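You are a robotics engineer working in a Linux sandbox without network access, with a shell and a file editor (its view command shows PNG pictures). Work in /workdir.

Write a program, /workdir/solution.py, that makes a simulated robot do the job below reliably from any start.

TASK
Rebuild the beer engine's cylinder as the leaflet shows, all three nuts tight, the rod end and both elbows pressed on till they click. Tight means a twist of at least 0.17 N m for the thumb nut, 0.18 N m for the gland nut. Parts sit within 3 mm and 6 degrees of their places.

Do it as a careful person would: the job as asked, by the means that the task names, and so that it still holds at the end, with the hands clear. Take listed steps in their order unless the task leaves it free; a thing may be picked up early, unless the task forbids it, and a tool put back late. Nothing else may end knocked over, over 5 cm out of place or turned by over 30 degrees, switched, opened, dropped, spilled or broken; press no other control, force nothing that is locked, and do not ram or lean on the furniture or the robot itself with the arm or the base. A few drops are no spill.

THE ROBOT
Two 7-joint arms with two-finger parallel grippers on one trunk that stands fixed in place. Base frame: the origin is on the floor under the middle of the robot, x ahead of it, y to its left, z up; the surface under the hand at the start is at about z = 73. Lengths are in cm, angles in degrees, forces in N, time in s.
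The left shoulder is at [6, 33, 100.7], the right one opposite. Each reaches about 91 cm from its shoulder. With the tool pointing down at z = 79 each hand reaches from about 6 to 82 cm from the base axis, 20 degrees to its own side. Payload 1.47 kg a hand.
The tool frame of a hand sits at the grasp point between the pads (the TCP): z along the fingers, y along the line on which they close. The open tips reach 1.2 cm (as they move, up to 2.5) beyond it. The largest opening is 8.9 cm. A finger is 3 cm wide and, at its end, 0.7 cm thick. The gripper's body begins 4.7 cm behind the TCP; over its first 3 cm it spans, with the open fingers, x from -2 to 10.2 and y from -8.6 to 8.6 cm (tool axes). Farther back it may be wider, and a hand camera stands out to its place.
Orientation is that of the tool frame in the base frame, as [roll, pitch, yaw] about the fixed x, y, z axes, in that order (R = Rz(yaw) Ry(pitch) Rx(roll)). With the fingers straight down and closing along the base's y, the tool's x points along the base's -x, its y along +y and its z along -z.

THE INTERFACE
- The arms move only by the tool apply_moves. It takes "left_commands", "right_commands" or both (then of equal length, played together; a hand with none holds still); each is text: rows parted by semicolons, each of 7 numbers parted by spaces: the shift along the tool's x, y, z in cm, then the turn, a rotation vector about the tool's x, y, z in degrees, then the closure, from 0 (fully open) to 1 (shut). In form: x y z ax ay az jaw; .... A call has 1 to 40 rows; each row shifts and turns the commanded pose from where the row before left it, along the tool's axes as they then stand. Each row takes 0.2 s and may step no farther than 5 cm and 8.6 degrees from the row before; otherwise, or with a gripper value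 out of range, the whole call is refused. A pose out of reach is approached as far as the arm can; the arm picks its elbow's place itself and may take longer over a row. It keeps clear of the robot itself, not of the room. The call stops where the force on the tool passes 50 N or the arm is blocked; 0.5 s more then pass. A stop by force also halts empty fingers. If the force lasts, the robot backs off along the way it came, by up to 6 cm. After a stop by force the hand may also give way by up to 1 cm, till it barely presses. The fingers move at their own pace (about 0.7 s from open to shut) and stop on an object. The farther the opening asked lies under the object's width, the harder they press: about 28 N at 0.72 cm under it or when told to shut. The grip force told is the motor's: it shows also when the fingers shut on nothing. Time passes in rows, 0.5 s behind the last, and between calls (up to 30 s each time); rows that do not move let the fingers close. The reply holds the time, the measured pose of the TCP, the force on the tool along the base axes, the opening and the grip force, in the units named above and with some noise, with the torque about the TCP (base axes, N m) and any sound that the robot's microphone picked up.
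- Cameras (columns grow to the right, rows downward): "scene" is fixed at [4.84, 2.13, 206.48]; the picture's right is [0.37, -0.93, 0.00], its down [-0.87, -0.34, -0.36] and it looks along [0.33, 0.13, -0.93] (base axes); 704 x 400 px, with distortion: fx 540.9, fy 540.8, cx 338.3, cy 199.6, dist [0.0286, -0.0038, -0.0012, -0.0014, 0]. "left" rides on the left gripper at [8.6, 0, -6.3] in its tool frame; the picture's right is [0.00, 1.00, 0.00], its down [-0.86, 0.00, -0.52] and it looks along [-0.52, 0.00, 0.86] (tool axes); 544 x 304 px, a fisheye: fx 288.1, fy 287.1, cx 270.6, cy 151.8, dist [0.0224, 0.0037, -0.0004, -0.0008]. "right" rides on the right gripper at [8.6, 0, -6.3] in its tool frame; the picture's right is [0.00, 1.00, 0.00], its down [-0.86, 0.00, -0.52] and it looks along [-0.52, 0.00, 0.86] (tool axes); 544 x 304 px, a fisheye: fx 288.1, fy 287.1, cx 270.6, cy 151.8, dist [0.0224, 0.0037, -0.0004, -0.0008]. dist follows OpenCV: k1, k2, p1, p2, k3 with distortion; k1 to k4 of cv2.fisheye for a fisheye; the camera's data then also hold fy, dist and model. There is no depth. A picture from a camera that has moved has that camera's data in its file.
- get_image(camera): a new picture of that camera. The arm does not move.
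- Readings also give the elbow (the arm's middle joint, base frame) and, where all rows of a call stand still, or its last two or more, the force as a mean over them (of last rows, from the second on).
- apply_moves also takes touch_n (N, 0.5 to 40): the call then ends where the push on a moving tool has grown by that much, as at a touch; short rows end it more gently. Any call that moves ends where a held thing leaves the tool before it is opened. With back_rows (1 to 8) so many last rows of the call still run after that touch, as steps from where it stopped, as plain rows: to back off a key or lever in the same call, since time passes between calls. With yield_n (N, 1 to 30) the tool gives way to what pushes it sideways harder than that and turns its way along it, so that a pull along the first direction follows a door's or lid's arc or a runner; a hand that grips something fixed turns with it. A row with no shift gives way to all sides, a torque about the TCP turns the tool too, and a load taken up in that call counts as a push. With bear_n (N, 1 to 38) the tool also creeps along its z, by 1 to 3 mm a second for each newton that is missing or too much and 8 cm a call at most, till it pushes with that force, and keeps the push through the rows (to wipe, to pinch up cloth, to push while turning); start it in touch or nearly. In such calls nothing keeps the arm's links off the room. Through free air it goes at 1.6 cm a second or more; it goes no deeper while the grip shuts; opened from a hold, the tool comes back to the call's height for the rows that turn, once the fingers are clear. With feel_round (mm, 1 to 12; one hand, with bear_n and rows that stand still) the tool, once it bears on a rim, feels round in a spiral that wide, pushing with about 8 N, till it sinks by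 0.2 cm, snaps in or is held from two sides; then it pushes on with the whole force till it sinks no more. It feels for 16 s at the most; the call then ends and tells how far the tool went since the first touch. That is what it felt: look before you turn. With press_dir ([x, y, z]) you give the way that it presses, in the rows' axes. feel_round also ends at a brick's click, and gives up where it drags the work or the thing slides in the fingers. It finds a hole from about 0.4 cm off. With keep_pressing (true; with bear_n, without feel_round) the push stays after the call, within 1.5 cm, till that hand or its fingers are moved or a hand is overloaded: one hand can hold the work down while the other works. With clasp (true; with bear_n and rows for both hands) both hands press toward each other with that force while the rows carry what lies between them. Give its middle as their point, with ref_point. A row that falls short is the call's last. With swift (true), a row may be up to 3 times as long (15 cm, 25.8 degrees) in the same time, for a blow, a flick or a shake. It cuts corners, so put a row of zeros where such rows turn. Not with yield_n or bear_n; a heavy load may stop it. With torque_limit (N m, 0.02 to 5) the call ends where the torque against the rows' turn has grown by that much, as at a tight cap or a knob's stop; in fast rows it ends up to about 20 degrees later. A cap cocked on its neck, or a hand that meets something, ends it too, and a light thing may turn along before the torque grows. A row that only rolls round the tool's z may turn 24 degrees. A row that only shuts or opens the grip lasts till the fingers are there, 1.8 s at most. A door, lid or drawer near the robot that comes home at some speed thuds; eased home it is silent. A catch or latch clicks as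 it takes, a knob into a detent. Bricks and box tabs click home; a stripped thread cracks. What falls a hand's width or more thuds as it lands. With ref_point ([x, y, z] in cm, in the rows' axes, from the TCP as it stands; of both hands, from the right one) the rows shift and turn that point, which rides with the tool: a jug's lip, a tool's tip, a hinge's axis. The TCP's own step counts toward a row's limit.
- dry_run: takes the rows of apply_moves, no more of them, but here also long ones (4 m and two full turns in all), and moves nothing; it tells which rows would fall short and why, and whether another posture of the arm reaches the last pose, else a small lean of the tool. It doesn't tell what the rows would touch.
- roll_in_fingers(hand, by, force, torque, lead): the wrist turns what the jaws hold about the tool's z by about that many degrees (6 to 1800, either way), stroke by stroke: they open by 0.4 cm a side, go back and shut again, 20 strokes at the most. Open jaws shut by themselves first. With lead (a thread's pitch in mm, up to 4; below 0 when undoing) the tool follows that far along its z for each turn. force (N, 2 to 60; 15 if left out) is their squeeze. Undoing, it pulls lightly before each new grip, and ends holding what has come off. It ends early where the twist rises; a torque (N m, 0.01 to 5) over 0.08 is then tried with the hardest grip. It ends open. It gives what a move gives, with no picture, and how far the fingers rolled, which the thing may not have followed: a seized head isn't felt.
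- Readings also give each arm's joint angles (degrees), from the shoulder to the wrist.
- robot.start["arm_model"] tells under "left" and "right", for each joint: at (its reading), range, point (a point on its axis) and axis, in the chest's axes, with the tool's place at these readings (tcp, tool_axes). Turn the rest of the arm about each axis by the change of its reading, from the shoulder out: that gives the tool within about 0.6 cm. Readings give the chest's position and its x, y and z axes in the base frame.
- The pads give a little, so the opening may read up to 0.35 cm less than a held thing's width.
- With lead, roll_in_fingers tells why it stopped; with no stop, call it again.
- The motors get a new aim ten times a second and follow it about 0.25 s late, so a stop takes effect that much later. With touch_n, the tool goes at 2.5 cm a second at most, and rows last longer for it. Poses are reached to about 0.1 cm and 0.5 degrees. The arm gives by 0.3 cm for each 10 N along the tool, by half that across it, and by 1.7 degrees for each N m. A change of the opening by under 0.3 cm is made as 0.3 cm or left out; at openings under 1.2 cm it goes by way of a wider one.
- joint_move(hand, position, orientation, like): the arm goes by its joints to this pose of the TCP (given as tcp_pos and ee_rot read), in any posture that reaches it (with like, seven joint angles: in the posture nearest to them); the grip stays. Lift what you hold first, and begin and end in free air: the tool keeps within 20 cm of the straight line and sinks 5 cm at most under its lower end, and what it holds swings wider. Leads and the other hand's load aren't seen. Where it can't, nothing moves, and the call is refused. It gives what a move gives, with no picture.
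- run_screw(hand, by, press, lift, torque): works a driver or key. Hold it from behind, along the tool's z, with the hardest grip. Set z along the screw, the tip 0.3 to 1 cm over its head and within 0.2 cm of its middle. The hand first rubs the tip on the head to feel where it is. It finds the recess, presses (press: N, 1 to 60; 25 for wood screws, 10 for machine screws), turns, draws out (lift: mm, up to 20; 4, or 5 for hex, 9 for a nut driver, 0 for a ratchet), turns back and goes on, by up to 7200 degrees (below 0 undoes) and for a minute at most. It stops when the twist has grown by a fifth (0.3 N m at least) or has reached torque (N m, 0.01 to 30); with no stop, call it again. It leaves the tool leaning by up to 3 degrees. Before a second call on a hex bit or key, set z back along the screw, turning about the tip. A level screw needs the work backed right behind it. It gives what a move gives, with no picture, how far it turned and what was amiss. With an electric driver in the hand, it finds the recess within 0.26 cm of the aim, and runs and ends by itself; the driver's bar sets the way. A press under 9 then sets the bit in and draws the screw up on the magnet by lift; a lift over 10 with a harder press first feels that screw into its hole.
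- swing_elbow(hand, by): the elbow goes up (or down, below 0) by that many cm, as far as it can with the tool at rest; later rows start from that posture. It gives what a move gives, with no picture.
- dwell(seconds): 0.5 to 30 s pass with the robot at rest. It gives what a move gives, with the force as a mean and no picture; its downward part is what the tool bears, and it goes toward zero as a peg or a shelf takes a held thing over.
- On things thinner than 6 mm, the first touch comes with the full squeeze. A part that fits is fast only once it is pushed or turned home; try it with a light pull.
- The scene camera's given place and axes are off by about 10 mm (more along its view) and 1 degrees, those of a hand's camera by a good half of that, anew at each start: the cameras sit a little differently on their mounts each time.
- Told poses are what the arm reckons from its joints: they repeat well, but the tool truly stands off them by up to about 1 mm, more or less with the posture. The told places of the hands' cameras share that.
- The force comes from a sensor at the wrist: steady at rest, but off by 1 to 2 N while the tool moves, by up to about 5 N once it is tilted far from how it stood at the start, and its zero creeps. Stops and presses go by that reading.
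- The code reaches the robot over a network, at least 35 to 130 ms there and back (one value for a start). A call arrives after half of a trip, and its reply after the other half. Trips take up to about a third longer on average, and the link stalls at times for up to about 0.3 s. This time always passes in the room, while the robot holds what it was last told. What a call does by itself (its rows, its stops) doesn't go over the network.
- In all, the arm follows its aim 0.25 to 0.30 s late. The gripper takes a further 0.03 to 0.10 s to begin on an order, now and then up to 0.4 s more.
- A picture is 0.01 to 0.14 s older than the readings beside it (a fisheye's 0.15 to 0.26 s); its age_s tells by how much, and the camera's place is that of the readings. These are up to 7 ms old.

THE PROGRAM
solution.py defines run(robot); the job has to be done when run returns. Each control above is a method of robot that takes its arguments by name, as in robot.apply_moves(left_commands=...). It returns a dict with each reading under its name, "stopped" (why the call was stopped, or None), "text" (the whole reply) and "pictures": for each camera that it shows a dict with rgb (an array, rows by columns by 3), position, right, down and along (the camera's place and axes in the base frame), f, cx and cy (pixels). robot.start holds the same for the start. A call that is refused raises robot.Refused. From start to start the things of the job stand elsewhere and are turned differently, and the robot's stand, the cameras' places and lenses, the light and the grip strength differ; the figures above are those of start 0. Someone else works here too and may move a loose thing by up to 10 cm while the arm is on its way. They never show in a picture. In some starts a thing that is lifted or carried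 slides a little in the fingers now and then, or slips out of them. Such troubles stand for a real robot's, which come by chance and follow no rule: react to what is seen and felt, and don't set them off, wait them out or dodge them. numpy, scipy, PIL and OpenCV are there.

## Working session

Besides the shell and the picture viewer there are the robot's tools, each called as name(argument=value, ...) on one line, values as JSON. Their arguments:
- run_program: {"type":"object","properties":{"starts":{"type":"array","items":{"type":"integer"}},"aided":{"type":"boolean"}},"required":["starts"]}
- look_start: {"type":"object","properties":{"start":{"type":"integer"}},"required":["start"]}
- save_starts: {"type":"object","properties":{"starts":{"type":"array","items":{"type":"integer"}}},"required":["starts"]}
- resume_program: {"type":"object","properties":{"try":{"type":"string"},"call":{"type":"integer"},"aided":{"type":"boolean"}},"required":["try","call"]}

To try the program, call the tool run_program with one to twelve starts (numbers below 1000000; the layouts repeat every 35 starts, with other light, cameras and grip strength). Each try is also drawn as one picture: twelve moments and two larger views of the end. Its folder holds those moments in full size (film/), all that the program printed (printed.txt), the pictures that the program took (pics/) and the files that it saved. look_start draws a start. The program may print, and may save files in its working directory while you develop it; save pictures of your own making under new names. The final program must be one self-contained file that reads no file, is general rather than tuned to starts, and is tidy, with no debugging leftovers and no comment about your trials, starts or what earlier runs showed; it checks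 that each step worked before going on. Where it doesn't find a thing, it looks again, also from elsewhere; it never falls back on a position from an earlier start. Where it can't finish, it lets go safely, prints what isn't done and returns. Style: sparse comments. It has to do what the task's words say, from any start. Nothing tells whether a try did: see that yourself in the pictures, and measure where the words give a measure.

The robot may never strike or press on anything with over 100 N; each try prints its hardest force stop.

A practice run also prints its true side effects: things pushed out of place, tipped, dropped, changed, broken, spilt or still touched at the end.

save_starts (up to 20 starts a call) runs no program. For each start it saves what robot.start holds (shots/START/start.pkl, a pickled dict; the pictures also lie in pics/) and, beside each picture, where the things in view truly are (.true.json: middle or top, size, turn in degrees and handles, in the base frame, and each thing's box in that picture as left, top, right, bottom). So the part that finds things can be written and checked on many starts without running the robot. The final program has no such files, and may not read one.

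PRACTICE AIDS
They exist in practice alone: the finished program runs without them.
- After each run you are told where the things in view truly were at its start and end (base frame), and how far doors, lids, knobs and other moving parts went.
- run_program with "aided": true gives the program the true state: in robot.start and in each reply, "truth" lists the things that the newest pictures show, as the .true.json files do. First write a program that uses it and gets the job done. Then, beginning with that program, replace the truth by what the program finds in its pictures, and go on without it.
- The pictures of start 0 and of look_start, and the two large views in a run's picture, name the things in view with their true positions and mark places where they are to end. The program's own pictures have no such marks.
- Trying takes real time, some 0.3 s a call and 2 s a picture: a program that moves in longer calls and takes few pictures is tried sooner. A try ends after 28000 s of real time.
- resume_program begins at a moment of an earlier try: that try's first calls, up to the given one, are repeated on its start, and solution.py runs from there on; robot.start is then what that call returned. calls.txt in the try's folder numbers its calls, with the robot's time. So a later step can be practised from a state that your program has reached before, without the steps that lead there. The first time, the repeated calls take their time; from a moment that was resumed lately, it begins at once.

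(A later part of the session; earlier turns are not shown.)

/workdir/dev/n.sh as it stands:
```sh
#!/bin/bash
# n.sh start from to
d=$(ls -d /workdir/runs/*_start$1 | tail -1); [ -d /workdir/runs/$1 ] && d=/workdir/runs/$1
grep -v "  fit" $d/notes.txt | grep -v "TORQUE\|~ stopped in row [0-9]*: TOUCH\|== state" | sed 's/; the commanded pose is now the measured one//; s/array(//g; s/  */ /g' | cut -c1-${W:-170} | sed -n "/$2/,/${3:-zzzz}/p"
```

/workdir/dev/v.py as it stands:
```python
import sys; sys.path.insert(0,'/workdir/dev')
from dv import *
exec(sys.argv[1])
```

```bash
cd /workdir && cat src/c_models.py; cat dev/logger.py
```

```text
# ---------------------------------------------------------------- the things of the job
# The bottom end's frame lies on the bench under the cylinder's axis, with the IN tab toward -x.

BENCH = 73.0
SEAT, FLOOR, TIE_TOP, TIE_APART = 3.05, 3.2, 17.65, 5.0
INLET_X, OUTLET_X = -5.82, -4.6
BARREL_TALL, TOP_THICK, BOSS_TOP, PISTON_TALL = 11.75, 1.3, 4.3, 21.0
STEM, BLOCK_TOP, BLOCK_X = 1.07, 2.2, -19.97


def tube(tall, outer, inner):
    return [Lathe([(0, outer), (tall, outer)], [(0, inner), (tall, inner)])]


def elbow(stem):
    return [Lathe([(0, stem - 0.1), (0.15, stem), (STEM, stem), (STEM + 0.01, 0.89), (3.12, 0.89), (3.29, 0.72)],
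                  rims=[(0, stem - 0.1), (STEM + 0.01, 0.89), (3.29, 0.72)]),
            Lathe([(0.8, 0.47), (1.95, 0.47), (2.38, 0.36)], at=shift(z=2.5) @ spin(y=-90), rims=[(2.38, 0.36)])]


BALL = [(2.9 + 0.73 * math.sin(t), 0.73 * math.cos(t)) for t in (-0.9, -0.45, 0, 0.45, 0.9, 1.35)]
BOTTOM_END = [Box((-8.65, -7.9, 0), (6.3, 7.9, 0.55)), Box((-3.75, -6.27, 0.55), (3.75, 6.27, SEAT)),
              Box((-7.4, -1.6, 0.55), (-3.75, 1.6, SEAT)), Mouth(INLET_X, 0, SEAT, 0.66), Mouth(0, 0, SEAT, 0.52),
              *[Lathe([(SEAT, 0.28), (TIE_TOP, 0.28)], at=shift(y=y)) for y in (-TIE_APART, TIE_APART)]]
BLOCK = [Box((-2.25, -8, 0), (2.25, 8, BLOCK_TOP)), Mouth(0, 0, BLOCK_TOP, 0.65),
         Mouth(0, 6, BLOCK_TOP, 0.5), Mouth(0, -6, BLOCK_TOP, 0.5)]
TOWER = [Lathe([(3.2, 2.9), (15.1, 2.9)]), Box((-3.1, -6.3, 15.1), (3.1, 6.3, 18.3)), Box((-7, -1.5, 15.1), (-3.1, 1.5, 18.7)),
         Lathe([(18.3, 1.7), (20.4, 1.7), (20.41, 0.5), (24.2, 0.5)])]
LEAFLET = [Box((0, -21.15, 0), (0.05, 21.15, 30))]
LEAFLET_LEAN = 28.4

# The wall behind the bench, and generous balls round its lamps and round the side table.
WALL = 39.0
FURNITURE = np.array([(x, y, 48.5, 10.0) for x in (23, 32) for y in (-37, 47, 65)] + [(x, -69, 12, 16) for x in (-8, 6, 20, 34)])
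LONG = ("piston", "barrel")
SHAPES = {
    "barrel seal": tube(0.62, 2.94, 2.48),
    "inlet valve": [Lathe([(0, 0.42), (1.35, 0.42), (1.36, 0.95), (1.55, 1.15), (1.65, 1.12), (1.66, 0.71),
                           (2.75, 0.71), (2.86, 0.6)], rims=[(0, 0.42), (1.55, 1.15), (2.8, 0.68)])],
    "barrel": [Lathe([(0, 2.42), (0.6, 2.42), (0.61, 2.69), (11.08, 2.69), (11.09, 2.42), (BARREL_TALL, 2.42)],
                     [(0, 2.2), (BARREL_TALL, 2.2)])],
    "piston": [Lathe([(0, 2.02), (2.65, 2.02), (2.66, 0.5), (20.82, 0.5), (PISTON_TALL, 0.33)])],
    "piston flap": [Lathe([(0, 1.3), (0.1, 1.67), (0.7, 1.67)], [(0, 0.58), (0.7, 0.58)],
                          rims=[(0.1, 1.67), (0.7, 1.67), (0.1, 0.58), (0.7, 0.58)])],
    "top end": [Box((-3.1, -6.3, 0), (3.1, 6.3, TOP_THICK)), Box((-6, -1.5, 0), (-3.1, 1.5, TOP_THICK)),
                Mouth(OUTLET_X, 0, TOP_THICK, 0.5), Mouth(0, TIE_APART, TOP_THICK, 0.35),
                Mouth(0, -TIE_APART, TOP_THICK, 0.35), Mouth(0, 0, BOSS_TOP, 0.97),
                Lathe([(TOP_THICK, 1.28), (BOSS_TOP, 1.28)])],
    "thumb nut": [Lathe([(0, 0.87), (0.4, 0.87), (0.41, 1.23), (1.63, 1.23), (1.78, 1.12)], [(0, 0.32), (1.78, 0.32)],
                        rims=[(0, 0.87), (0.41, 1.23), (1.72, 1.17), (1.78, 0.32)])],
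    "rod seal": tube(1.0, 0.88, 0.58),
    "gland nut": [Lathe([(0, 1.68), (1.85, 1.68), (1.98, 1.6)], [(0, 1.3), (1.5, 1.3), (1.51, 0.57), (1.98, 0.57)],
                        rims=[(0, 1.68), (1.92, 1.64), (1.98, 0.57)])],
    "rod end": [Lathe([(0, 0.94), (1.55, 0.94), (1.9, 0.44)] + BALL, [(0, 0.58), (1.2, 0.55), (1.21, -1)],
                      rims=[(0, 0.94), (1.55, 0.94), (0, 0.6)])],
    "inlet elbow": elbow(0.6),
    "outlet elbow": elbow(0.44),
}


def skin(solids, gap=0.6):
    """Balls (x, y, z, radius) that stand for the solids in checks of clearance."""
    balls = []
    for s in solids:
        if isinstance(s, Box):
            ticks = [np.linspace(a, b, max(2, round((b - a) / gap / 1.3) + 1)) for a, b in zip(s.low, s.high)]
            P = np.stack(np.meshgrid(*ticks), -1).reshape(-1, 3)
            P = P[((P == s.low) | (P == s.high)).any(1)]
            balls.append(np.c_[P, np.zeros(len(P))])
        elif isinstance(s, Lathe):
            z0, z1 = s.outline[[0, -1], 0]
            heights = np.r_[np.linspace(z0, z1, int((z1 - z0) / gap) + 2), s.outline[1:-1, 0]]
            for z in np.unique(heights.round(2)):
                r = np.interp(z, *s.outline.T)
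                if r < 0.52 and z0 + r < z < z1 - r:
                    P = np.array([[0, 0, z, r]])
                else:
                    a = np.linspace(0, 2 * np.pi, max(6, int(6.3 * r / gap)), endpoint=False)
                    P = np.stack([r * np.cos(a), r * np.sin(a), z + 0 * a, 0 * a], 1)
                balls.append(np.c_[carry(s.at, P[:, :3]), P[:, 3]])
    return np.vstack(balls)


class Thing:
    def __init__(self, name, solids=None, pose=None, gap=0.6):
        self.name, self.pose = name, pose
        self.solids = SHAPES[name] if solids is None else solids
        self.skin = skin(self.solids, gap)
        self.middle = (self.skin[:, :3].min(0) + self.skin[:, :3].max(0)) / 2
        spots = np.random.default_rng(0).uniform(self.skin[:, :3].min(0), self.skin[:, :3].max(0), (6000, 3))
        self.core = spots[depth_in(self.solids, spots) < -0.1][:80]
        self.round = name not in ("top end", "inlet elbow", "outlet elbow")
        self.loose, self.lost, self.seat, self.tries = solids is None, False, None, []
        self.faint = 0.17 if name == "barrel" else 0.3

    def balls(self, pose=None):
        return np.c_[carry(self.pose if pose is None else pose, self.skin[:, :3]), self.skin[:, 3]]

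    def sight(self, shot, relative, screens=()):
        sight = Sight(shot, self.solids, relative, screens)
        if self.name == "barrel":
            sight.image = glassy(shot)
        return sight

    def variants(self, pose, step=15):
        """The poses that look the same as this one; of a lying part only the one with its x upward."""
        if not self.round:
            return [pose]
        if abs(pose[2, 2]) < 0.6:
            return [pose @ spin(z=heading(pose[2]))]
        return [pose @ spin(z=yaw) for yaw in range(0, 360, step)]

    def flip(self):
        """Swaps the ends of a part that is the same either way up; False for any other."""
        even = self.name in ("barrel seal", "barrel", "piston flap", "rod seal")
        if even:
            self.pose = self.pose @ shift(z=2 * self.middle[2]) @ spin(y=180)
        return even

    @property
    def tilt(self):
        return between(self.pose[:3, 2], UP)

    @property
    def centre(self):
        return carry(self.pose, self.middle)


# ---------------------------------------------------------------- the hand's own shape

FINGER_EDGES = [Wire(np.multiply(a, (1, side, 1)), np.multiply(b, (1, side, 1))) for side in (1, -1) for a, b in (
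    ((-1.457, 4.44, -0.58), (-1.457, 4.44, 0.82)), ((-1.1, 4.44, 1.08), (1.0, 4.44, 1.08)),
    ((1.345, 4.72, 1.219), (1.345, 5.06, 1.219)), ((1.45, 5.222, 0.12), (1.45, 5.222, 1.02)))]


def slab(P, low, high):
    d = np.maximum(np.array(low) - P, P - np.array(high))
    return np.linalg.norm(np.maximum(d, 0), axis=-1) + np.minimum(d.max(-1), 0)


def rod_depth(P, a, b, radius):
    ab = b - a
    t = np.clip(((P - a) * ab).sum(-1, keepdims=True) / (ab * ab).sum(-1, keepdims=True), 0, 1)
    return np.linalg.norm(P - a - t * ab, axis=-1) - radius


def finger_depth(P, opening):
    P = np.stack([P[..., 0], abs(P[..., 1]), P[..., 2]], -1)
    tip, half = tip_reach(opening), opening / 2
    return np.minimum(slab(P, (-1.6, half, tip - 1.4), (1.6, half + 0.7, tip)),
                      slab(P, (-1.6, half, tip - 4), (1.6, half + 1.3, tip - 1.2)))


def body_depth(P, opening):
    """Distance of points in the tool's axes from all of the hand behind the finger pads."""
    x, y, z = P[..., 0], abs(P[..., 1]), P[..., 2]
    P = np.stack([x, y, z], -1)
    tip, half = tip_reach(opening), opening / 2
    knuckle = 5.2 + 0.385 * opening
    links = np.maximum(slab(P, (-1.5, min(half + 0.2, 1.4), -8.5), (1.5, knuckle, tip - 3.8)),
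                       0.62 * (y - half - 1.8) + 0.78 * (z - tip + 3.8))
    thick = np.interp(z, (-15, -4.7), (3.75, 2.3))
    body = slab(np.stack([abs(x) - thick, y, z], -1), (-9, -9, -15.5), (0, 5.1, -4.6))
    wrist = np.maximum(np.hypot(x, y) - np.interp(z, (-19, -15), (4.6, 4.0)), np.maximum(z + 15, -29 - z))
    camera = rod_depth(P, np.array([8.7, 0, -7.3]), np.array([9.3, 0, -8.2]), 1.9)
    bracket = rod_depth(P, np.array([3.0, 0, -12.2]), np.array([9, 0, -8.5]), 0.8)
    return np.min([links, body, wrist, camera, bracket, slab(P, (-5.7, -1, -11.7), (0, 1.7, -8))], axis=0)


def hand_corners(opening):
    """Balls at the hand's outermost places, behind the finger pads."""
    balls = [(8.7, 0, -7.3, 1.9), (9.3, 0, -8.2, 1.9), (0, 0, -19, 4.6), (0, 0, -24.7, 4.8)]
    for y in (-1, 1):
        balls += [(-2.3, 5.1 * y, -4.6, 0), (2.3, 5.1 * y, -4.6, 0), (-5.7, 1.7 * y, -8, 0),
                  (0, (4.4 + 0.385 * opening) * y, -5, 0.9)]
    return np.array(balls)


class Logged:
    def __init__(self, robot):
        self._r, self.start, self.Refused, self.log = robot, robot.start, robot.Refused, [("start", {}, robot.start)]

    def __getattr__(self, name):
        def call(**k):
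            try:
                r = getattr(self._r, name)(**k)
            except self.Refused as e:
                self.log.append((name, k, str(e)))
                raise
            if r.get("time", 0) - self.start["time"] > 3800:
                raise SystemError("dev time cap")
            keep = dict(r)
            if name != "get_image":
                keep.pop("pictures", None)
            self.log.append((name, k, keep))
            if r.get("truth"):
                DEV["last"] = r["truth"]
            odd = [l for l in r["text"].split("\n") if not l.startswith(("left_", "right_", "time", "chest", "left joints", "right joints", "stops so far")) and l.strip()]
            if name != "get_image" and odd:
                note("  ~", " | ".join(odd).replace("the force on the tool changed by as much as was asked; the commanded pose now lies on the row's line, as far along as the tool got", "TOUCH").replace("the torque grew by the amount asked; the commanded pose is now the measured one", "TORQUE").replace(" (left hand)", "").replace(" (right hand)", "").replace("apply_moves ", "")[:300])
            return r
        return call


DEV = {"truth": {}, "fits": [], "notes": [], "base": 0}
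VERBOSE = True


def note(*a):
    import io
    f = io.StringIO()
    print(f"[{DEV['base'] + len(DEV['robot'].log) - 1}]", *a, file=f)
    open("notes.txt", "a").write(f.getvalue())


def _wrap(cls, name, after):
    old = getattr(cls, name)

    def new(self, *a, **k):
        r = old(self, *a, **k)
        after(self, r, *a, **k)
        return r
    setattr(cls, name, new)


_Fit_init = Fit.__init__


def _fit_init(self, sights, *a, **k):
    _Fit_init(self, sights, *a, **k)
    import sys
    f = sys._getframe(1)
    names = []
    while f and len(names) < 6:
        names.append(f.f_code.co_name)
        f = f.f_back
    if not {"sighting", "calibrate", "spot_bottom_end", "survey", "tumbled_fit", "rod_tip"} & set(names) and not (names[0] == "fitted" and np.any(a[0])):
        tag = [n for n in names if n not in ("free_fit", "judged_fit", "fitted", "tried", "level_fit", "new", "<genexpr>", "<listcomp>")][0]
        for s in sights:
            if len(s.P):
                DEV["fits"].append((DEV["base"] + len(DEV["robot"].log) - 1, tag, getattr(s.shot, "call", 0),
                                    s.shot.lens(carry(s.relative(self.x), s.P)).astype(np.float32), self.share))
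        note("  fit", tag, self.x.round(2), "n", self.count, "share %.2f" % self.share)


Fit.__init__ = _fit_init
_wrap(Hand, "shoot", lambda self, r: setattr(r, "call", DEV["base"] + len(DEV["robot"].log) - 1))


def save_state(cell, tag):
    import pickle
    n = DEV["base"] + len(DEV["robot"].log) - 1
    keep = {k: v for k, v in cell.__dict__.items() if k not in ("robot", "reply")}
    robot, reply = cell.robot, cell.reply
    cell.robot = cell.reply = None
    state = {"n": n, "model": robot.start["arm_model"], "hands": [{k: v for k, v in h.__dict__.items() if k not in ("cell", "chain", "held", "way")} for h in cell.hands],
             "things": [{k: v for k, v in t.__dict__.items() if k not in ("solids", "skin", "core", "middle", "seat", "faint")} for t in cell.things],
             "workers": [h.name for h in cell.workers], "floor": cell.floor, "top": np.packbits(cell.top), "origin": cell.plan.origin,
             "extra": {k: v for k, v in keep.items() if k in ("done", "clicks")}}
    cell.robot, cell.reply = robot, reply
    pickle.dump(state, open(f"state_{tag}.pkl", "wb"))
    note("== state", tag)


def load_state(cell, blob):
    import pickle, base64, zlib
    state = pickle.loads(zlib.decompress(base64.b64decode(blob)))
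    DEV["base"] = state["n"]
    for h, d in zip(cell.hands, state["hands"]):
        h.__dict__.update(d)
        if "aim" not in d: h.aim = h.pose
    for t, d in zip(cell.things, state["things"]):
        t.__dict__.update(d)
    cell.workers = [h for h in cell.hands if h.name in state["workers"]]
    cell.floor = state["floor"]
    cell.plan = Plan(state["origin"], (-36, 34), (-42, 58), 0.2)
    cell.top = np.unpackbits(state["top"])[:cell.plan.P[..., 0].size].reshape(cell.plan.P.shape[:2])
    cell.__dict__.update(state["extra"])


_run = run


def run(robot):
    import pickle, time, traceback
    np.set_printoptions(precision=2, suppress=True, linewidth=170)
    r = DEV["robot"] = Logged(robot)
    if STATE:
        import base64, zlib
        r.start = dict(r.start, arm_model=pickle.loads(zlib.decompress(base64.b64decode(STATE)))["model"])
        r.log[0] = ("start", {}, r.start)
    DEV["last"] = r.start.get("truth") or []
    DEV["rng"] = np.random.default_rng(int(r.start["pictures"]["scene"]["rgb"].sum()) if "scene" in r.start.get("pictures", {}) else 0)
    t = time.time(); c = time.process_time()
    try:
        _run(r)
    except Exception:
        note(traceback.format_exc()); print(traceback.format_exc().splitlines()[-1])
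    finally:
        cuts = [i for i, x in enumerate(r.log) if x[0] == "get_image"][50::50]
        for j, (a, b) in enumerate(zip([0] + cuts, cuts + [None])):
            pickle.dump(r.log[a:b], open("log%02d.pkl" % j, "wb"))
        pickle.dump((DEV["base"], DEV["fits"]), open("fits.pkl", "wb"))
        print("real %.0f cpu %.0f" % (time.time() - t, time.process_time() - c))


def true(name):
    return [(t["centre"], t["foot_top_z"], t["yaw"], t["tilt"], t["size"]) for t in DEV.get("last", []) if t["name"].endswith(name)]


def rel(cell, name, near=None):
    B = inv(cell.base.pose)
    if not true(name): return "unseen"
    t = min(true(name), key=lambda t: norm(np.array(t[0]) - near))
    p = carry(B, t[0])
    return "(%.1f,%.1f,%.1f-%.1f y%.0f t%.0f)" % (p[0], p[1], t[1][0] - 73, t[1][1] - 73, wrap(t[2] - heading(cell.base.pose[:3, 0])), t[3])


def _hold_error(hand):
    if hand.held is None or not true(hand.held.name): return ""
    c = carry(hand.pose @ hand.grip, hand.held.middle)
    t = min(true(hand.held.name), key=lambda t: norm(np.array(t[0]) - c))
    return f"err {(np.array(t[0]) - c).round(2)} tilt {t[3]:.0f}/{between((hand.pose @ hand.grip)[:3, 2], UP):.0f}"


_wrap(Handler, "next_move", lambda self, m, part, seat: note("no move") if not m else note("move", part.name, m.hand.name, "p%.0f w%.1f s%.1f" % (m.grip.pitch, m.grip.width, m.score), "" if m.seat is seat else f"via {m.end[:3, 3].round(1)}"))
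_wrap(Handler, "move_aside", lambda self, m, part, ends=None: note("aside", part.name, m and (m.hand.name, "lean %.0f w%.1f g%.1f c%.1f s%.1f" % (between(m.take[:3, 2], -UP), m.grip.width, m.grip.gap, m.grip.cost, m.score)), rel(self, part.name, part.centre)))
_wrap(Handler, "drag_clear", lambda self, r, part: note("dragged", part.name))
_Trouble_init = Trouble.__init__
Trouble.__init__ = lambda self, *a: (note("trouble", *a), _Trouble_init(self, *a))[1]
_wrap(Handler, "close_on", lambda self, r, hand, *a: note("close", r, hand.opening, hand.reading("grasp_force"), _hold_error(hand)))
_wrap(Handler, "look_at_hold", lambda self, r, hand, *a: note("hold", _hold_error(hand)))
_wrap(Handler, "lower", lambda self, r, hand, *a: note("lower %.2f" % r, hand.push, _hold_error(hand)))
_wrap(Handler, "feel", lambda self, r, hand, *a: note("feel", hand.pose[:3, 3], hand.push, _hold_error(hand)))
_wrap(Handler, "misfit", lambda self, r, hand, part, *a, **k: note("seated", part.name, rel(self, part.name, part.centre), "saw", None if r is None else (r[:3, 3].round(2), "tilt %.0f yaw %.1f" % (between(r[:3, 2], UP), heading(r[:3, 0]))), "merit %.2f n %d" % DEV["judged"]))
_judged = judged_fit


def judged_fit(*a, **k):
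    f = _judged(*a, **k)
    DEV["judged"] = (f.merit, f.count)
    return f


_wrap(Handler, "sidestep", lambda self, r, hand, goal: note("sidestep", r, goal[:2, 3], _hold_error(hand)))
_wrap(Handler, "rod_tip", lambda self, r, piston: note("tip", r, rel(self, "piston", piston.centre)))
_wrap(Winder, "tighten", lambda self, r, most: note("wind", r, "%.0f twist %.2f" % (self.turned, self.twist()), _hold_error(self.hand)))
_wrap(Winder, "strain", lambda self, r, wanted: note("strain %.0f %.2f/%.2f" % (self.turned, r, wanted), rel(self.hand.cell, self.hand.held.name, self.axis[:3, 3])))
_wrap(Winder, "caught", lambda self, r: note("caught", r))
_press = Handler.press


def _traced(self, hand, home, *a, **k):
    n = len(DEV["robot"].log)
    r = _press(self, hand, home, *a, **k)
    rs = [x[2] for x in DEV["robot"].log[n:] if x[0] == "apply_moves"]
    note("press", r, " ".join("%.2f:%.0f" % (x[hand.name + "_tcp_pos"][2] - home, x[hand.name + "_wrist_force"][2] - hand.idle_force[2]) for x in rs), _hold_error(hand))
    return r


Handler.press = _traced
_follow = Hand.follow


def _tfollow(self, poses, *a, **k):
    import sys
    if DROP and self.held and sys._getframe(1).f_code.co_name == "travel" and DEV["rng"].random() < DROP.get(self.held.name, DROP.get("", 0)) and DEV.setdefault("dropped", {}).setdefault(id(self.held), 0) < 1:
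        DEV["dropped"][id(self.held)] += 1
        n = DEV["rng"].integers(1, max(2, int(len(poses) * 0.75)))
        note("DROP", self.held.name, "at %.1f" % (poses[n - 1][2, 3] - 73))
        rows = self.rows(poses[:n + 1], self.aim)
        rows[-1][6] = self.row(opening=self.opening + 1.5)[6]
        self.play(rows + [self.row(opening=self.opening + 1.5)] * 2)
        return self.jaws(self.asked)
    r = _follow(self, poses, *a, **k)
    if k.get("torque_limit") == 0.4:
        note("turned", self.reading("moment"), self.push)
    return r


Hand.follow = _tfollow
_wrap(Cell, "seek", lambda self, r, parts: parts and note("sought", [(p.name, carry(inv(self.base.pose), p.centre).round(1), round(p.tilt), rel(self, p.name, p.centre)) for p in parts], "merit %.2f n %d" % DEV["judged"]))
_print = print


def print(*a, **k):
    _print(*a, **k)
    if "file" not in k:
        note("!!", *a)
```

```bash
cd /workdir && W=170 dev/n.sh 11 "# rod_end" | sed -n 18,75p; python3 dev/v.py "show_fits(11,510,548,300)"; cp /tmp/m.png /tmp/m1.png;  python3 dev/v.py "show_fits(11,895,960,300)"
```

```text
[958] press True -0.05:3 -0.06:7 -0.08:10 -0.09:13 -1.18:1 -0.96:-0 err [-1.8 1.03 -0.55] tilt 84/1
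[959] ~ heard: thud
[961] seated rod end (-15.5,0.7,-0.6-2.4 y-92 t97) saw None merit 0.15 n 66
[965] seated rod end (-15.5,0.7,-0.6-2.4 y-92 t97) saw ([ 0.06, -0.11, 1.28]), 'tilt 1 yaw 0.0') merit 0.24 n 156
[965] trouble the rod end does not sit right
[965] !! rod_end: the rod end does not sit right
[965] move rod end right p52 w1.9 s3.8 
[982] sought [('rod end', [-14.5, 0.2, 2.1]), 16, '(-15.5,0.7,-0.6-2.4 y-92 t97)')] merit 0.80 n 28
[982] move rod end left p10 w1.9 s3.6 
[990] close True 1.87 21.6 err [-1.04 1.01 -1.24] tilt 91/23
[993] hold err [-1.23 0.66 -1.65] tilt 107/20
[995] hold err [-0.85 0.51 -0.3 ] tilt 127/12
[998] lower 0.25 [-0.3 0.17 1.07] err [-0.81 0.45 -0.52] tilt 139/0
[1012] press True 0.24:4 0.24:7 0.24:11 0.23:13 0.21:16 0.21:19 -0.39:15 -0.39:19 -0.40:22 -0.44:23 -0.57:24 -0.57:8 -0.64:3 -0.68:-0 err [-0.79 0.48 0.21] tilt 142/0
[1013] ~ heard: thud
[1015] seated rod end (8.7,44.4,-0.5-2.3 y156 t97) saw None merit 0.11 n 51
[1019] seated rod end (9.8,44.3,-0.3-2.1 y169 t97) saw None merit 0.17 n 130
[1019] trouble the rod end is not on its seat
[1019] !! rod_end: the rod end is not on its seat
[1025] seated rod end (9.8,44.3,-0.3-2.1 y169 t97) saw None merit 0.14 n 141
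[1025] trouble the rod end is not on its seat
[1033] sought [('rod end', [-7.9, -6.1, 1.4]), 98, '(9.8,44.3,-0.3-2.1 y169 t97)')] merit 0.27 n 22
[1033] aside rod end ('right', 'lean 35 w1.9 g3.0 c0.4 s6.8') (9.8,44.3,-0.3-2.1 y169 t97)
[1033] move rod end right p133 w1.9 s6.8 via [-12.4 -20.9 1.1]
[1093] sought [('rod end', [ 5.3, -6.4, 1.6]), 77, '(9.8,44.3,-0.3-2.1 y169 t97)')] merit 0.40 n 99
[1093] aside rod end ('right', 'lean 12 w1.9 g2.4 c0.9 s6.3') (9.8,44.3,-0.3-2.1 y169 t97)
[1093] move rod end right p89 w1.9 s6.3 via [-14. -21.8 1.1]
[1111] sought [('rod end', [-2.1, 7.7, 2.8]), 24, '(9.8,44.3,-0.3-2.1 y169 t97)')] merit 0.00 n 0
[1111] move rod end left p50 w1.9 s1.5 
[1155] sought [('rod end', [4.5, 7. , 1.6]), 83, '(9.8,44.3,-0.3-2.1 y169 t97)')] merit 0.42 n 163
[1155] aside rod end ('left', 'lean 63 w3.7 g4.3 c3.2 s3.6') (9.8,44.3,-0.3-2.1 y169 t97)
[1155] move rod end left p87 w3.7 s3.6 via [-14.9 -18.4 1.1]
[1161] aside rod end None (9.8,44.3,-0.3-2.1 y169 t97)
[1161] no move
[1182] sought [('rod end', [-6.8, 1.9, 1. ]), 95, '(9.8,44.3,-0.3-2.1 y169 t97)')] merit 0.52 n 54
[1182] dragged rod end
[1182] aside rod end None (9.8,44.3,-0.3-2.1 y169 t97)
[1182] no move
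[1182] trouble no grip for the rod end
[1182] !! rod_end: no grip for the rod end
[1192] sought [('rod end', [ 4.3, -7.1, 1.4]), 89, '(9.8,44.3,-0.3-2.1 y169 t97)')] merit 0.43 n 30
[1192] aside rod end None (9.8,44.3,-0.3-2.1 y169 t97)
[1192] no move
[1215] sought [('rod end', [-1.4, -3.5, 17.3]), 93, '(9.8,44.3,-0.3-2.1 y169 t97)')] merit 0.34 n 41
[1215] dragged rod end
[1215] aside rod end None (9.8,44.3,-0.3-2.1 y169 t97)
[1215] no move
[1240] sought [('rod end', [4.4, 6.8, 1.4]), 93, '(9.8,44.3,-0.3-2.1 y169 t97)')] merit 0.69 n 22
[1240] dragged rod end
[1240] aside rod end None (9.8,44.3,-0.3-2.1 y169 t97)
[1240] no move
[1259] sought [('rod end', [-6.9, -1.7, 3.7]), 90, '(9.8,44.3,-0.3-2.1 y169 t97)')] merit 0.52 n 21
[1259] dragged rod end
[1259] aside rod end ('right', 'lean 63 w3.6 g4.2 c2.2 s4.1') (9.8,44.3,-0.3-2.1 y169 t97)
[1259] move rod end right p90 w3.6 s4.1 via [-12.2 -20. 1.1]
[1265] aside rod end None (9.8,44.3,-0.3-2.1 y169 t97)
[1265] no move
[1328] sought [('rod end', [ 9.9, 44.2, 0.8]), 97, '(9.8,44.3,-0.3-2.1 y169 t97)')] merit 0.47 n 269
```

View /tmp/m1.png

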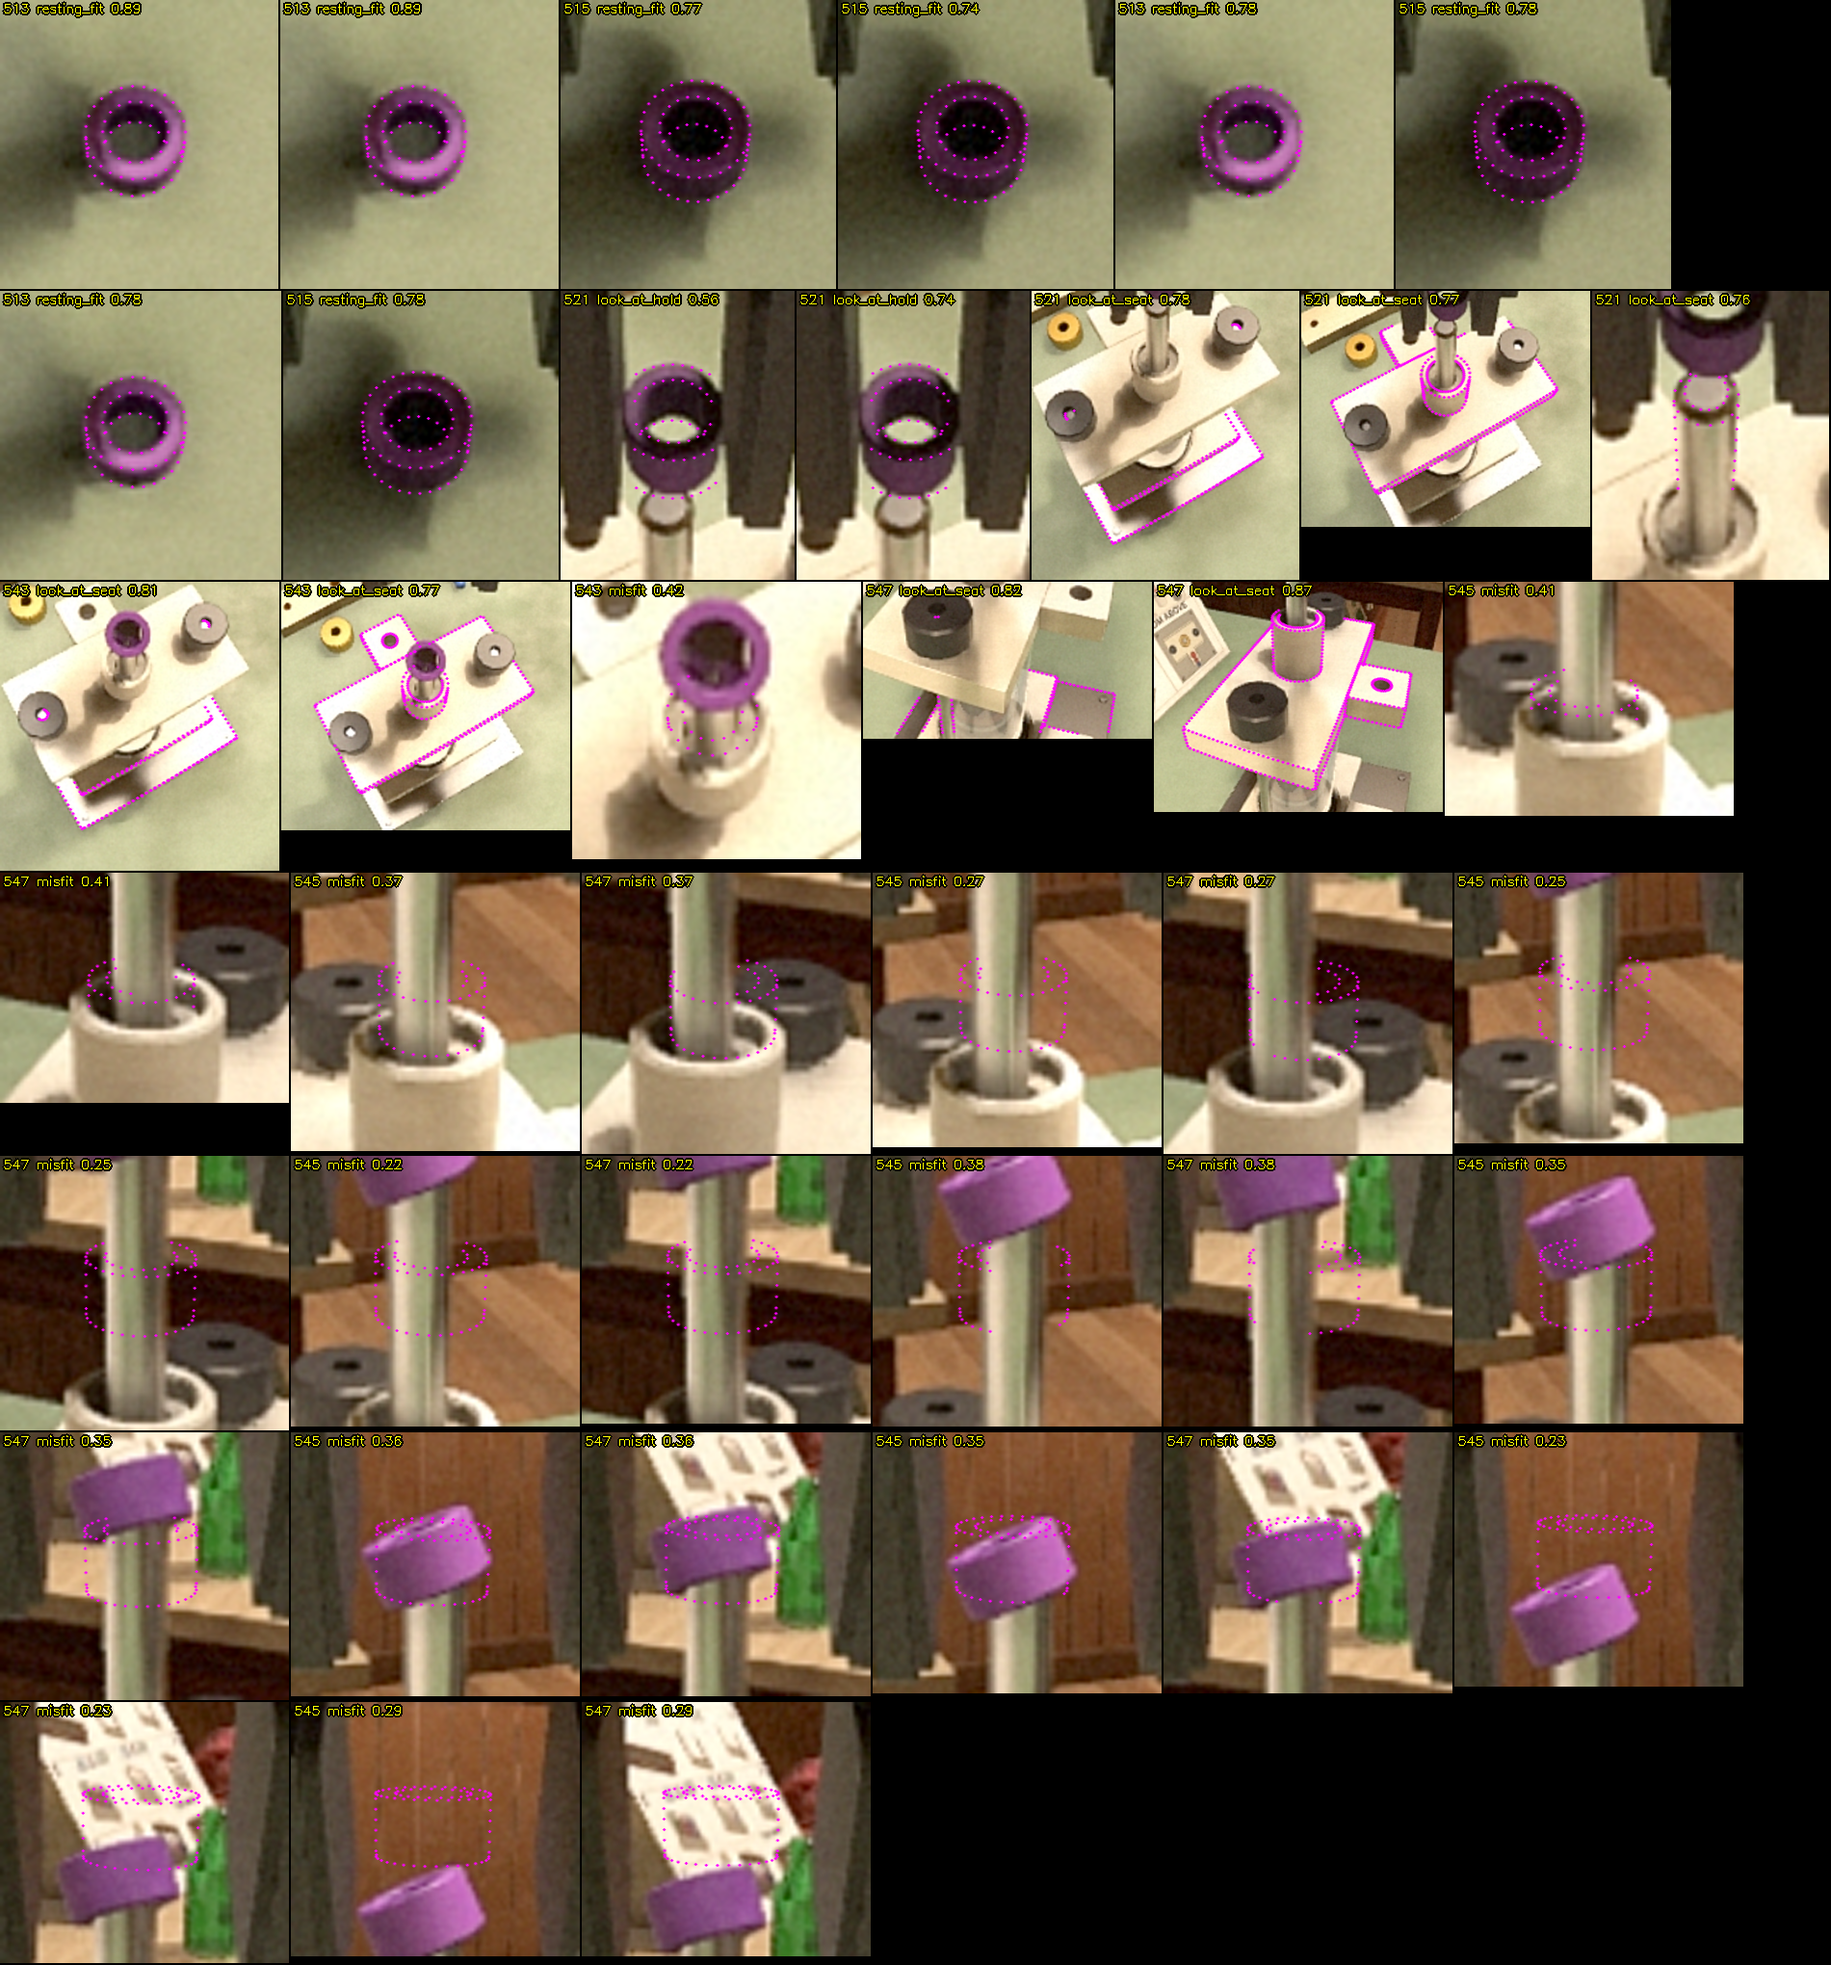

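```bash
cd /workdir && cat dev/mkhold.py; cat dev/bias.py; sed -n 120,200p dev/dv.py; ls -la /tmp/*.pkl | head -30; ls runs | wc -l; du -sh runs; df -h /workdir | tail -1
```

```text
import sys,re; sys.path.insert(0,'/workdir/dev')
from dv import *
data=[]
for d in sorted(glob.glob('/workdir/runs/0[1-9][0-9]_start*')):
    k=os.path.basename(d); fs=sorted(glob.glob(d+'/state_*.pkl'))
    if not fs or not os.path.exists(d+'/notes.txt') or not os.path.exists(d+'/fits.pkl'): continue
    try:
        st=pickle.load(open(fs[0],'rb')); b,_=pickle.load(open(d+'/fits.pkl','rb'))
        log=sum((pickle.load(open(f,'rb')) for f in sorted(glob.glob(d+'/log*.pkl'))),[])
    except Exception as e: continue
    if not log: continue
    ns={int(m) for m in re.findall(r'^\[(\d+)\] hold',open(d+'/notes.txt').read(),re.M)}
    m={h['name']:h['mount'] for h in st['hands']}; m['scene']=np.zeros(6)
    for s in log_shots(log,m):
        if s.call+b not in ns: continue
        for t in s.truth or []:
            c=carry(inv(s.tool),t['centre'])
            if t['name']=='cylinder barrel' and 5<s.opening<5.6 or t['name']=='piston' and 0.9<s.opening<1.1 and abs(c[1])<0.5:
                s.smooth=None; s.truth=None; data.append((k,s.call+b,s,t,[h['base'] for h in st['hands'] if h['name']==s.cam][0])); break
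pickle.dump(data,open('/tmp/hold.pkl','wb'))
from collections import Counter; print(Counter(d[3]['name'] for d in data))
import sys,re; sys.path.insert(0,'/workdir/dev')
from dv import *
D={}
for d in sorted(glob.glob(f'/workdir/runs/{sys.argv[1]}_start*')):
    log=load_log(os.path.basename(d)); step=None
    for l in open(d+'/notes.txt'):
        m=re.match(r'\[\d+\] # (\w+)',l)
        if m: step=m[1]
        m=re.match(r'\[(\d+)\] (hold|close True).* err \[(.*?)\]',l)
        if m and step!='clear_the_way':
            n=int(m[1]); nm,kw,r=log[n]; h=kw.get('camera') or [k for k in kw if 'commands' in k][0].split('_')[0]
            r=next(x[2] for x in log[n::-1] if 'left_tcp_pos' in x[2]); R=pose_of(r,h)[:3,:3]; y=unit(R[:,1]*(1,1,0)); e=np.array(m[3].split(),float)
            D.setdefault(step,{}).setdefault(m[2][:5],[]).append((e@np.cross(UP,y),e@y,e[2]))
for s,v in D.items(): print(s,*[f'{k} {np.median(a,0).round(2)} sd {(1.48*np.median(abs(a-np.median(a,0)),0)).round(2)}' for k,a in v.items()])
            if t and t!=last: print(i+b,n,t); last=t
def calls(k,lo,hi,h='left'):
    log=load_log(k); b,_=pickle.load(open(rundir(k)+'/fits.pkl','rb'))
    for i,(n,kw,r) in enumerate(log):
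        if not lo<=i+b<=hi: continue
        if n=='get_image': print(i+b,'pic',kw['camera']); continue
        if isinstance(r,str): print(i+b,n,'REFUSED',r); continue
        rows=(kw.get(h+'_commands') or '').split(';')
        print(i+b,n[:5],len(rows),{a:(round(v,2) if isinstance(v,float) else v) for a,v in kw.items() if 'commands' not in a} or '',np.round(r[h+'_tcp_pos'],2),np.round(r[h+'_ee_rot'],1),'op',r[h+'_opening'],r[h+'_grasp_force'],'F',r[h+'_wrist_force'],'M',r[h+'_moment'],'STOP' if r.get('stopped') else '')
def run_state(k):
    fs=glob.glob(rundir(k)+'/state_*.pkl') or glob.glob('/workdir/runs/009*/state_survey.pkl')
    return pickle.load(open(fs[0],'rb'))
def run_shots(k,st=None):
    st=st or run_state(k); log=load_log(k); b,_=pickle.load(open(rundir(k)+'/fits.pkl','rb'))
    m={h['name']:h['mount'] for h in st['hands']}; m['scene']=np.zeros(6)
    return {s.call+b:s for s in log_shots(log,m)}, {h['name']:h['base'] for h in st['hands']}

def cell_of(k,tag='00'):
    d=rundir(k); st=pickle.load(open(f'{d}/state_{tag}.pkl','rb')); log=load_log(k)
    class R: pass
    r=R(); r.start=dict(log[0][2],arm_model=st['model']); c=Job(r)
    for h,x in zip(c.hands,st['hands']): h.__dict__.update(x)
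    for t,x in zip(c.things,st['things']): t.__dict__.update(x)
    c.workers=[h for h in c.hands if h.name in st['workers']]; c.floor=st['floor']
    c.plan=Plan(st['origin'],(-36,34),(-42,58),0.2); c.top=np.unpackbits(st['top'])[:c.plan.P[...,0].size].reshape(c.plan.P.shape[:2])
    b,_=pickle.load(open(d+'/fits.pkl','rb'))
    m={h.name:h.mount for h in c.hands}; m['scene']=np.zeros(6)
    c.log={i+b:x for i,x in enumerate(log)}
    return c,{s.call+b:s for s in log_shots(log,m)}
def part_of(c,name,i=0): return [p for p in c.parts if p.name==name][i]
def draw_on(shots,part,pose=None,sc=380):
    T=part.pose if pose is None else pose; ims=[]
    for s in shots:
        try: ims.append(draw([Sight(s,part.solids,lambda x,s=s: inv(s.place())@T,clear=part.name=='barrel')],0,sc,25))
        except Exception as e: pass
    return ims
def cell_no_log(k,tag):
    d=rundir(k); st=pickle.load(open(f'{d}/state_{tag}.pkl','rb')); n=int(d.split('start')[-1])
    class R: pass
    r=R(); r.start=dict(pickle.load(open(f'/workdir/shots/{n%35}/start.pkl','rb')),arm_model=st['model']); c=Job(r)
    for h,x in zip(c.hands,st['hands']):
        h.__dict__.update(x); put_hand(h,h.aim)
    for t,x in zip(c.things,st['things']): t.__dict__.update(x)
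    c.workers=[h for h in c.hands if h.name in st['workers']]; c.floor=st['floor']
    c.plan=Plan(st['origin'],(-36,34),(-42,58),0.2); c.top=np.unpackbits(st['top'])[:c.plan.P[...,0].size].reshape(c.plan.P.shape[:2])
    return c
def put_hand(h,T):
    r=h.cell.reply; h.aim=T; r[h.name+'_tcp_pos']=T[:3,3]; r[h.name+'_ee_rot']=Rotation.from_matrix(T[:3,:3]).as_euler('xyz',degrees=True)
    r[h.name+'_opening']=h.asked; r[h.name+'_joint angles']=h.chain.solve([T])[0][0]
-rw-r--r-- 1 agent agent       293 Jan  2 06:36 /tmp/M0.pkl
-rw-r--r-- 1 agent agent      5792 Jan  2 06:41 /tmp/fix.pkl
-rw-r--r-- 1 agent agent 235201163 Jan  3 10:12 /tmp/flap.pkl
-rw-r--r-- 1 agent agent  33127691 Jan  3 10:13 /tmp/hold.pkl
-rw-r--r-- 1 agent agent 333794113 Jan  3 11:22 /tmp/set.pkl
-rw-r--r-- 1 agent agent       541 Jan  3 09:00 /tmp/sv2_008_start36.pkl
-rw-r--r-- 1 agent agent       456 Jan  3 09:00 /tmp/sv2_008_start37.pkl
-rw-r--r-- 1 agent agent       541 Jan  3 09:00 /tmp/sv2_008_start38.pkl
-rw-r--r-- 1 agent agent       541 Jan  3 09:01 /tmp/sv2_008_start39.pkl
-rw-r--r-- 1 agent agent       541 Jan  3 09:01 /tmp/sv2_008_start40.pkl
-rw-r--r-- 1 agent agent       541 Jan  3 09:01 /tmp/sv2_008_start41.pkl
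-rw-r--r-- 1 agent agent       541 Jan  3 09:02 /tmp/sv2_008_start42.pkl
-rw-r--r-- 1 agent agent       541 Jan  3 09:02 /tmp/sv2_008_start43.pkl
-rw-r--r-- 1 agent agent       541 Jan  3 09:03 /tmp/sv2_008_start44.pkl
-rw-r--r-- 1 agent agent       541 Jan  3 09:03 /tmp/sv2_008_start45.pkl
-rw-r--r-- 1 agent agent       541 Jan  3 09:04 /tmp/sv2_008_start46.pkl
-rw-r--r-- 1 agent agent       456 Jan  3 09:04 /tmp/sv2_008_start47.pkl
-rw-r--r-- 1 agent agent       541 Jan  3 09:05 /tmp/sv2_024_start70.pkl
-rw-r--r-- 1 agent agent       541 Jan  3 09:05 /tmp/sv2_024_start71.pkl
-rw-r--r-- 1 agent agent       456 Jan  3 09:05 /tmp/sv2_024_start72.pkl
-rw-r--r-- 1 agent agent       541 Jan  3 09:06 /tmp/sv2_024_start73.pkl
-rw-r--r-- 1 agent agent       541 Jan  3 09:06 /tmp/sv2_024_start74.pkl
-rw-r--r-- 1 agent agent       541 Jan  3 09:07 /tmp/sv2_024_start75.pkl
-rw-r--r-- 1 agent agent       541 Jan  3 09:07 /tmp/sv2_024_start76.pkl
-rw-r--r-- 1 agent agent       541 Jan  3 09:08 /tmp/sv2_024_start77.pkl
-rw-r--r-- 1 agent agent       541 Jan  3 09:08 /tmp/sv2_024_start78.pkl
-rw-r--r-- 1 agent agent       541 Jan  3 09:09 /tmp/sv2_024_start79.pkl
-rw-r--r-- 1 agent agent       541 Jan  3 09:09 /tmp/sv2_024_start80.pkl
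-rw-r--r-- 1 agent agent       541 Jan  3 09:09 /tmp/sv2_024_start81.pkl
-rw-r--r-- 1 agent agent       541 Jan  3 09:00 /tmp/sv2_031_start1.pkl
102
5.2G	runs
/dev/vda        252G  7.5G   74G  10% /
```

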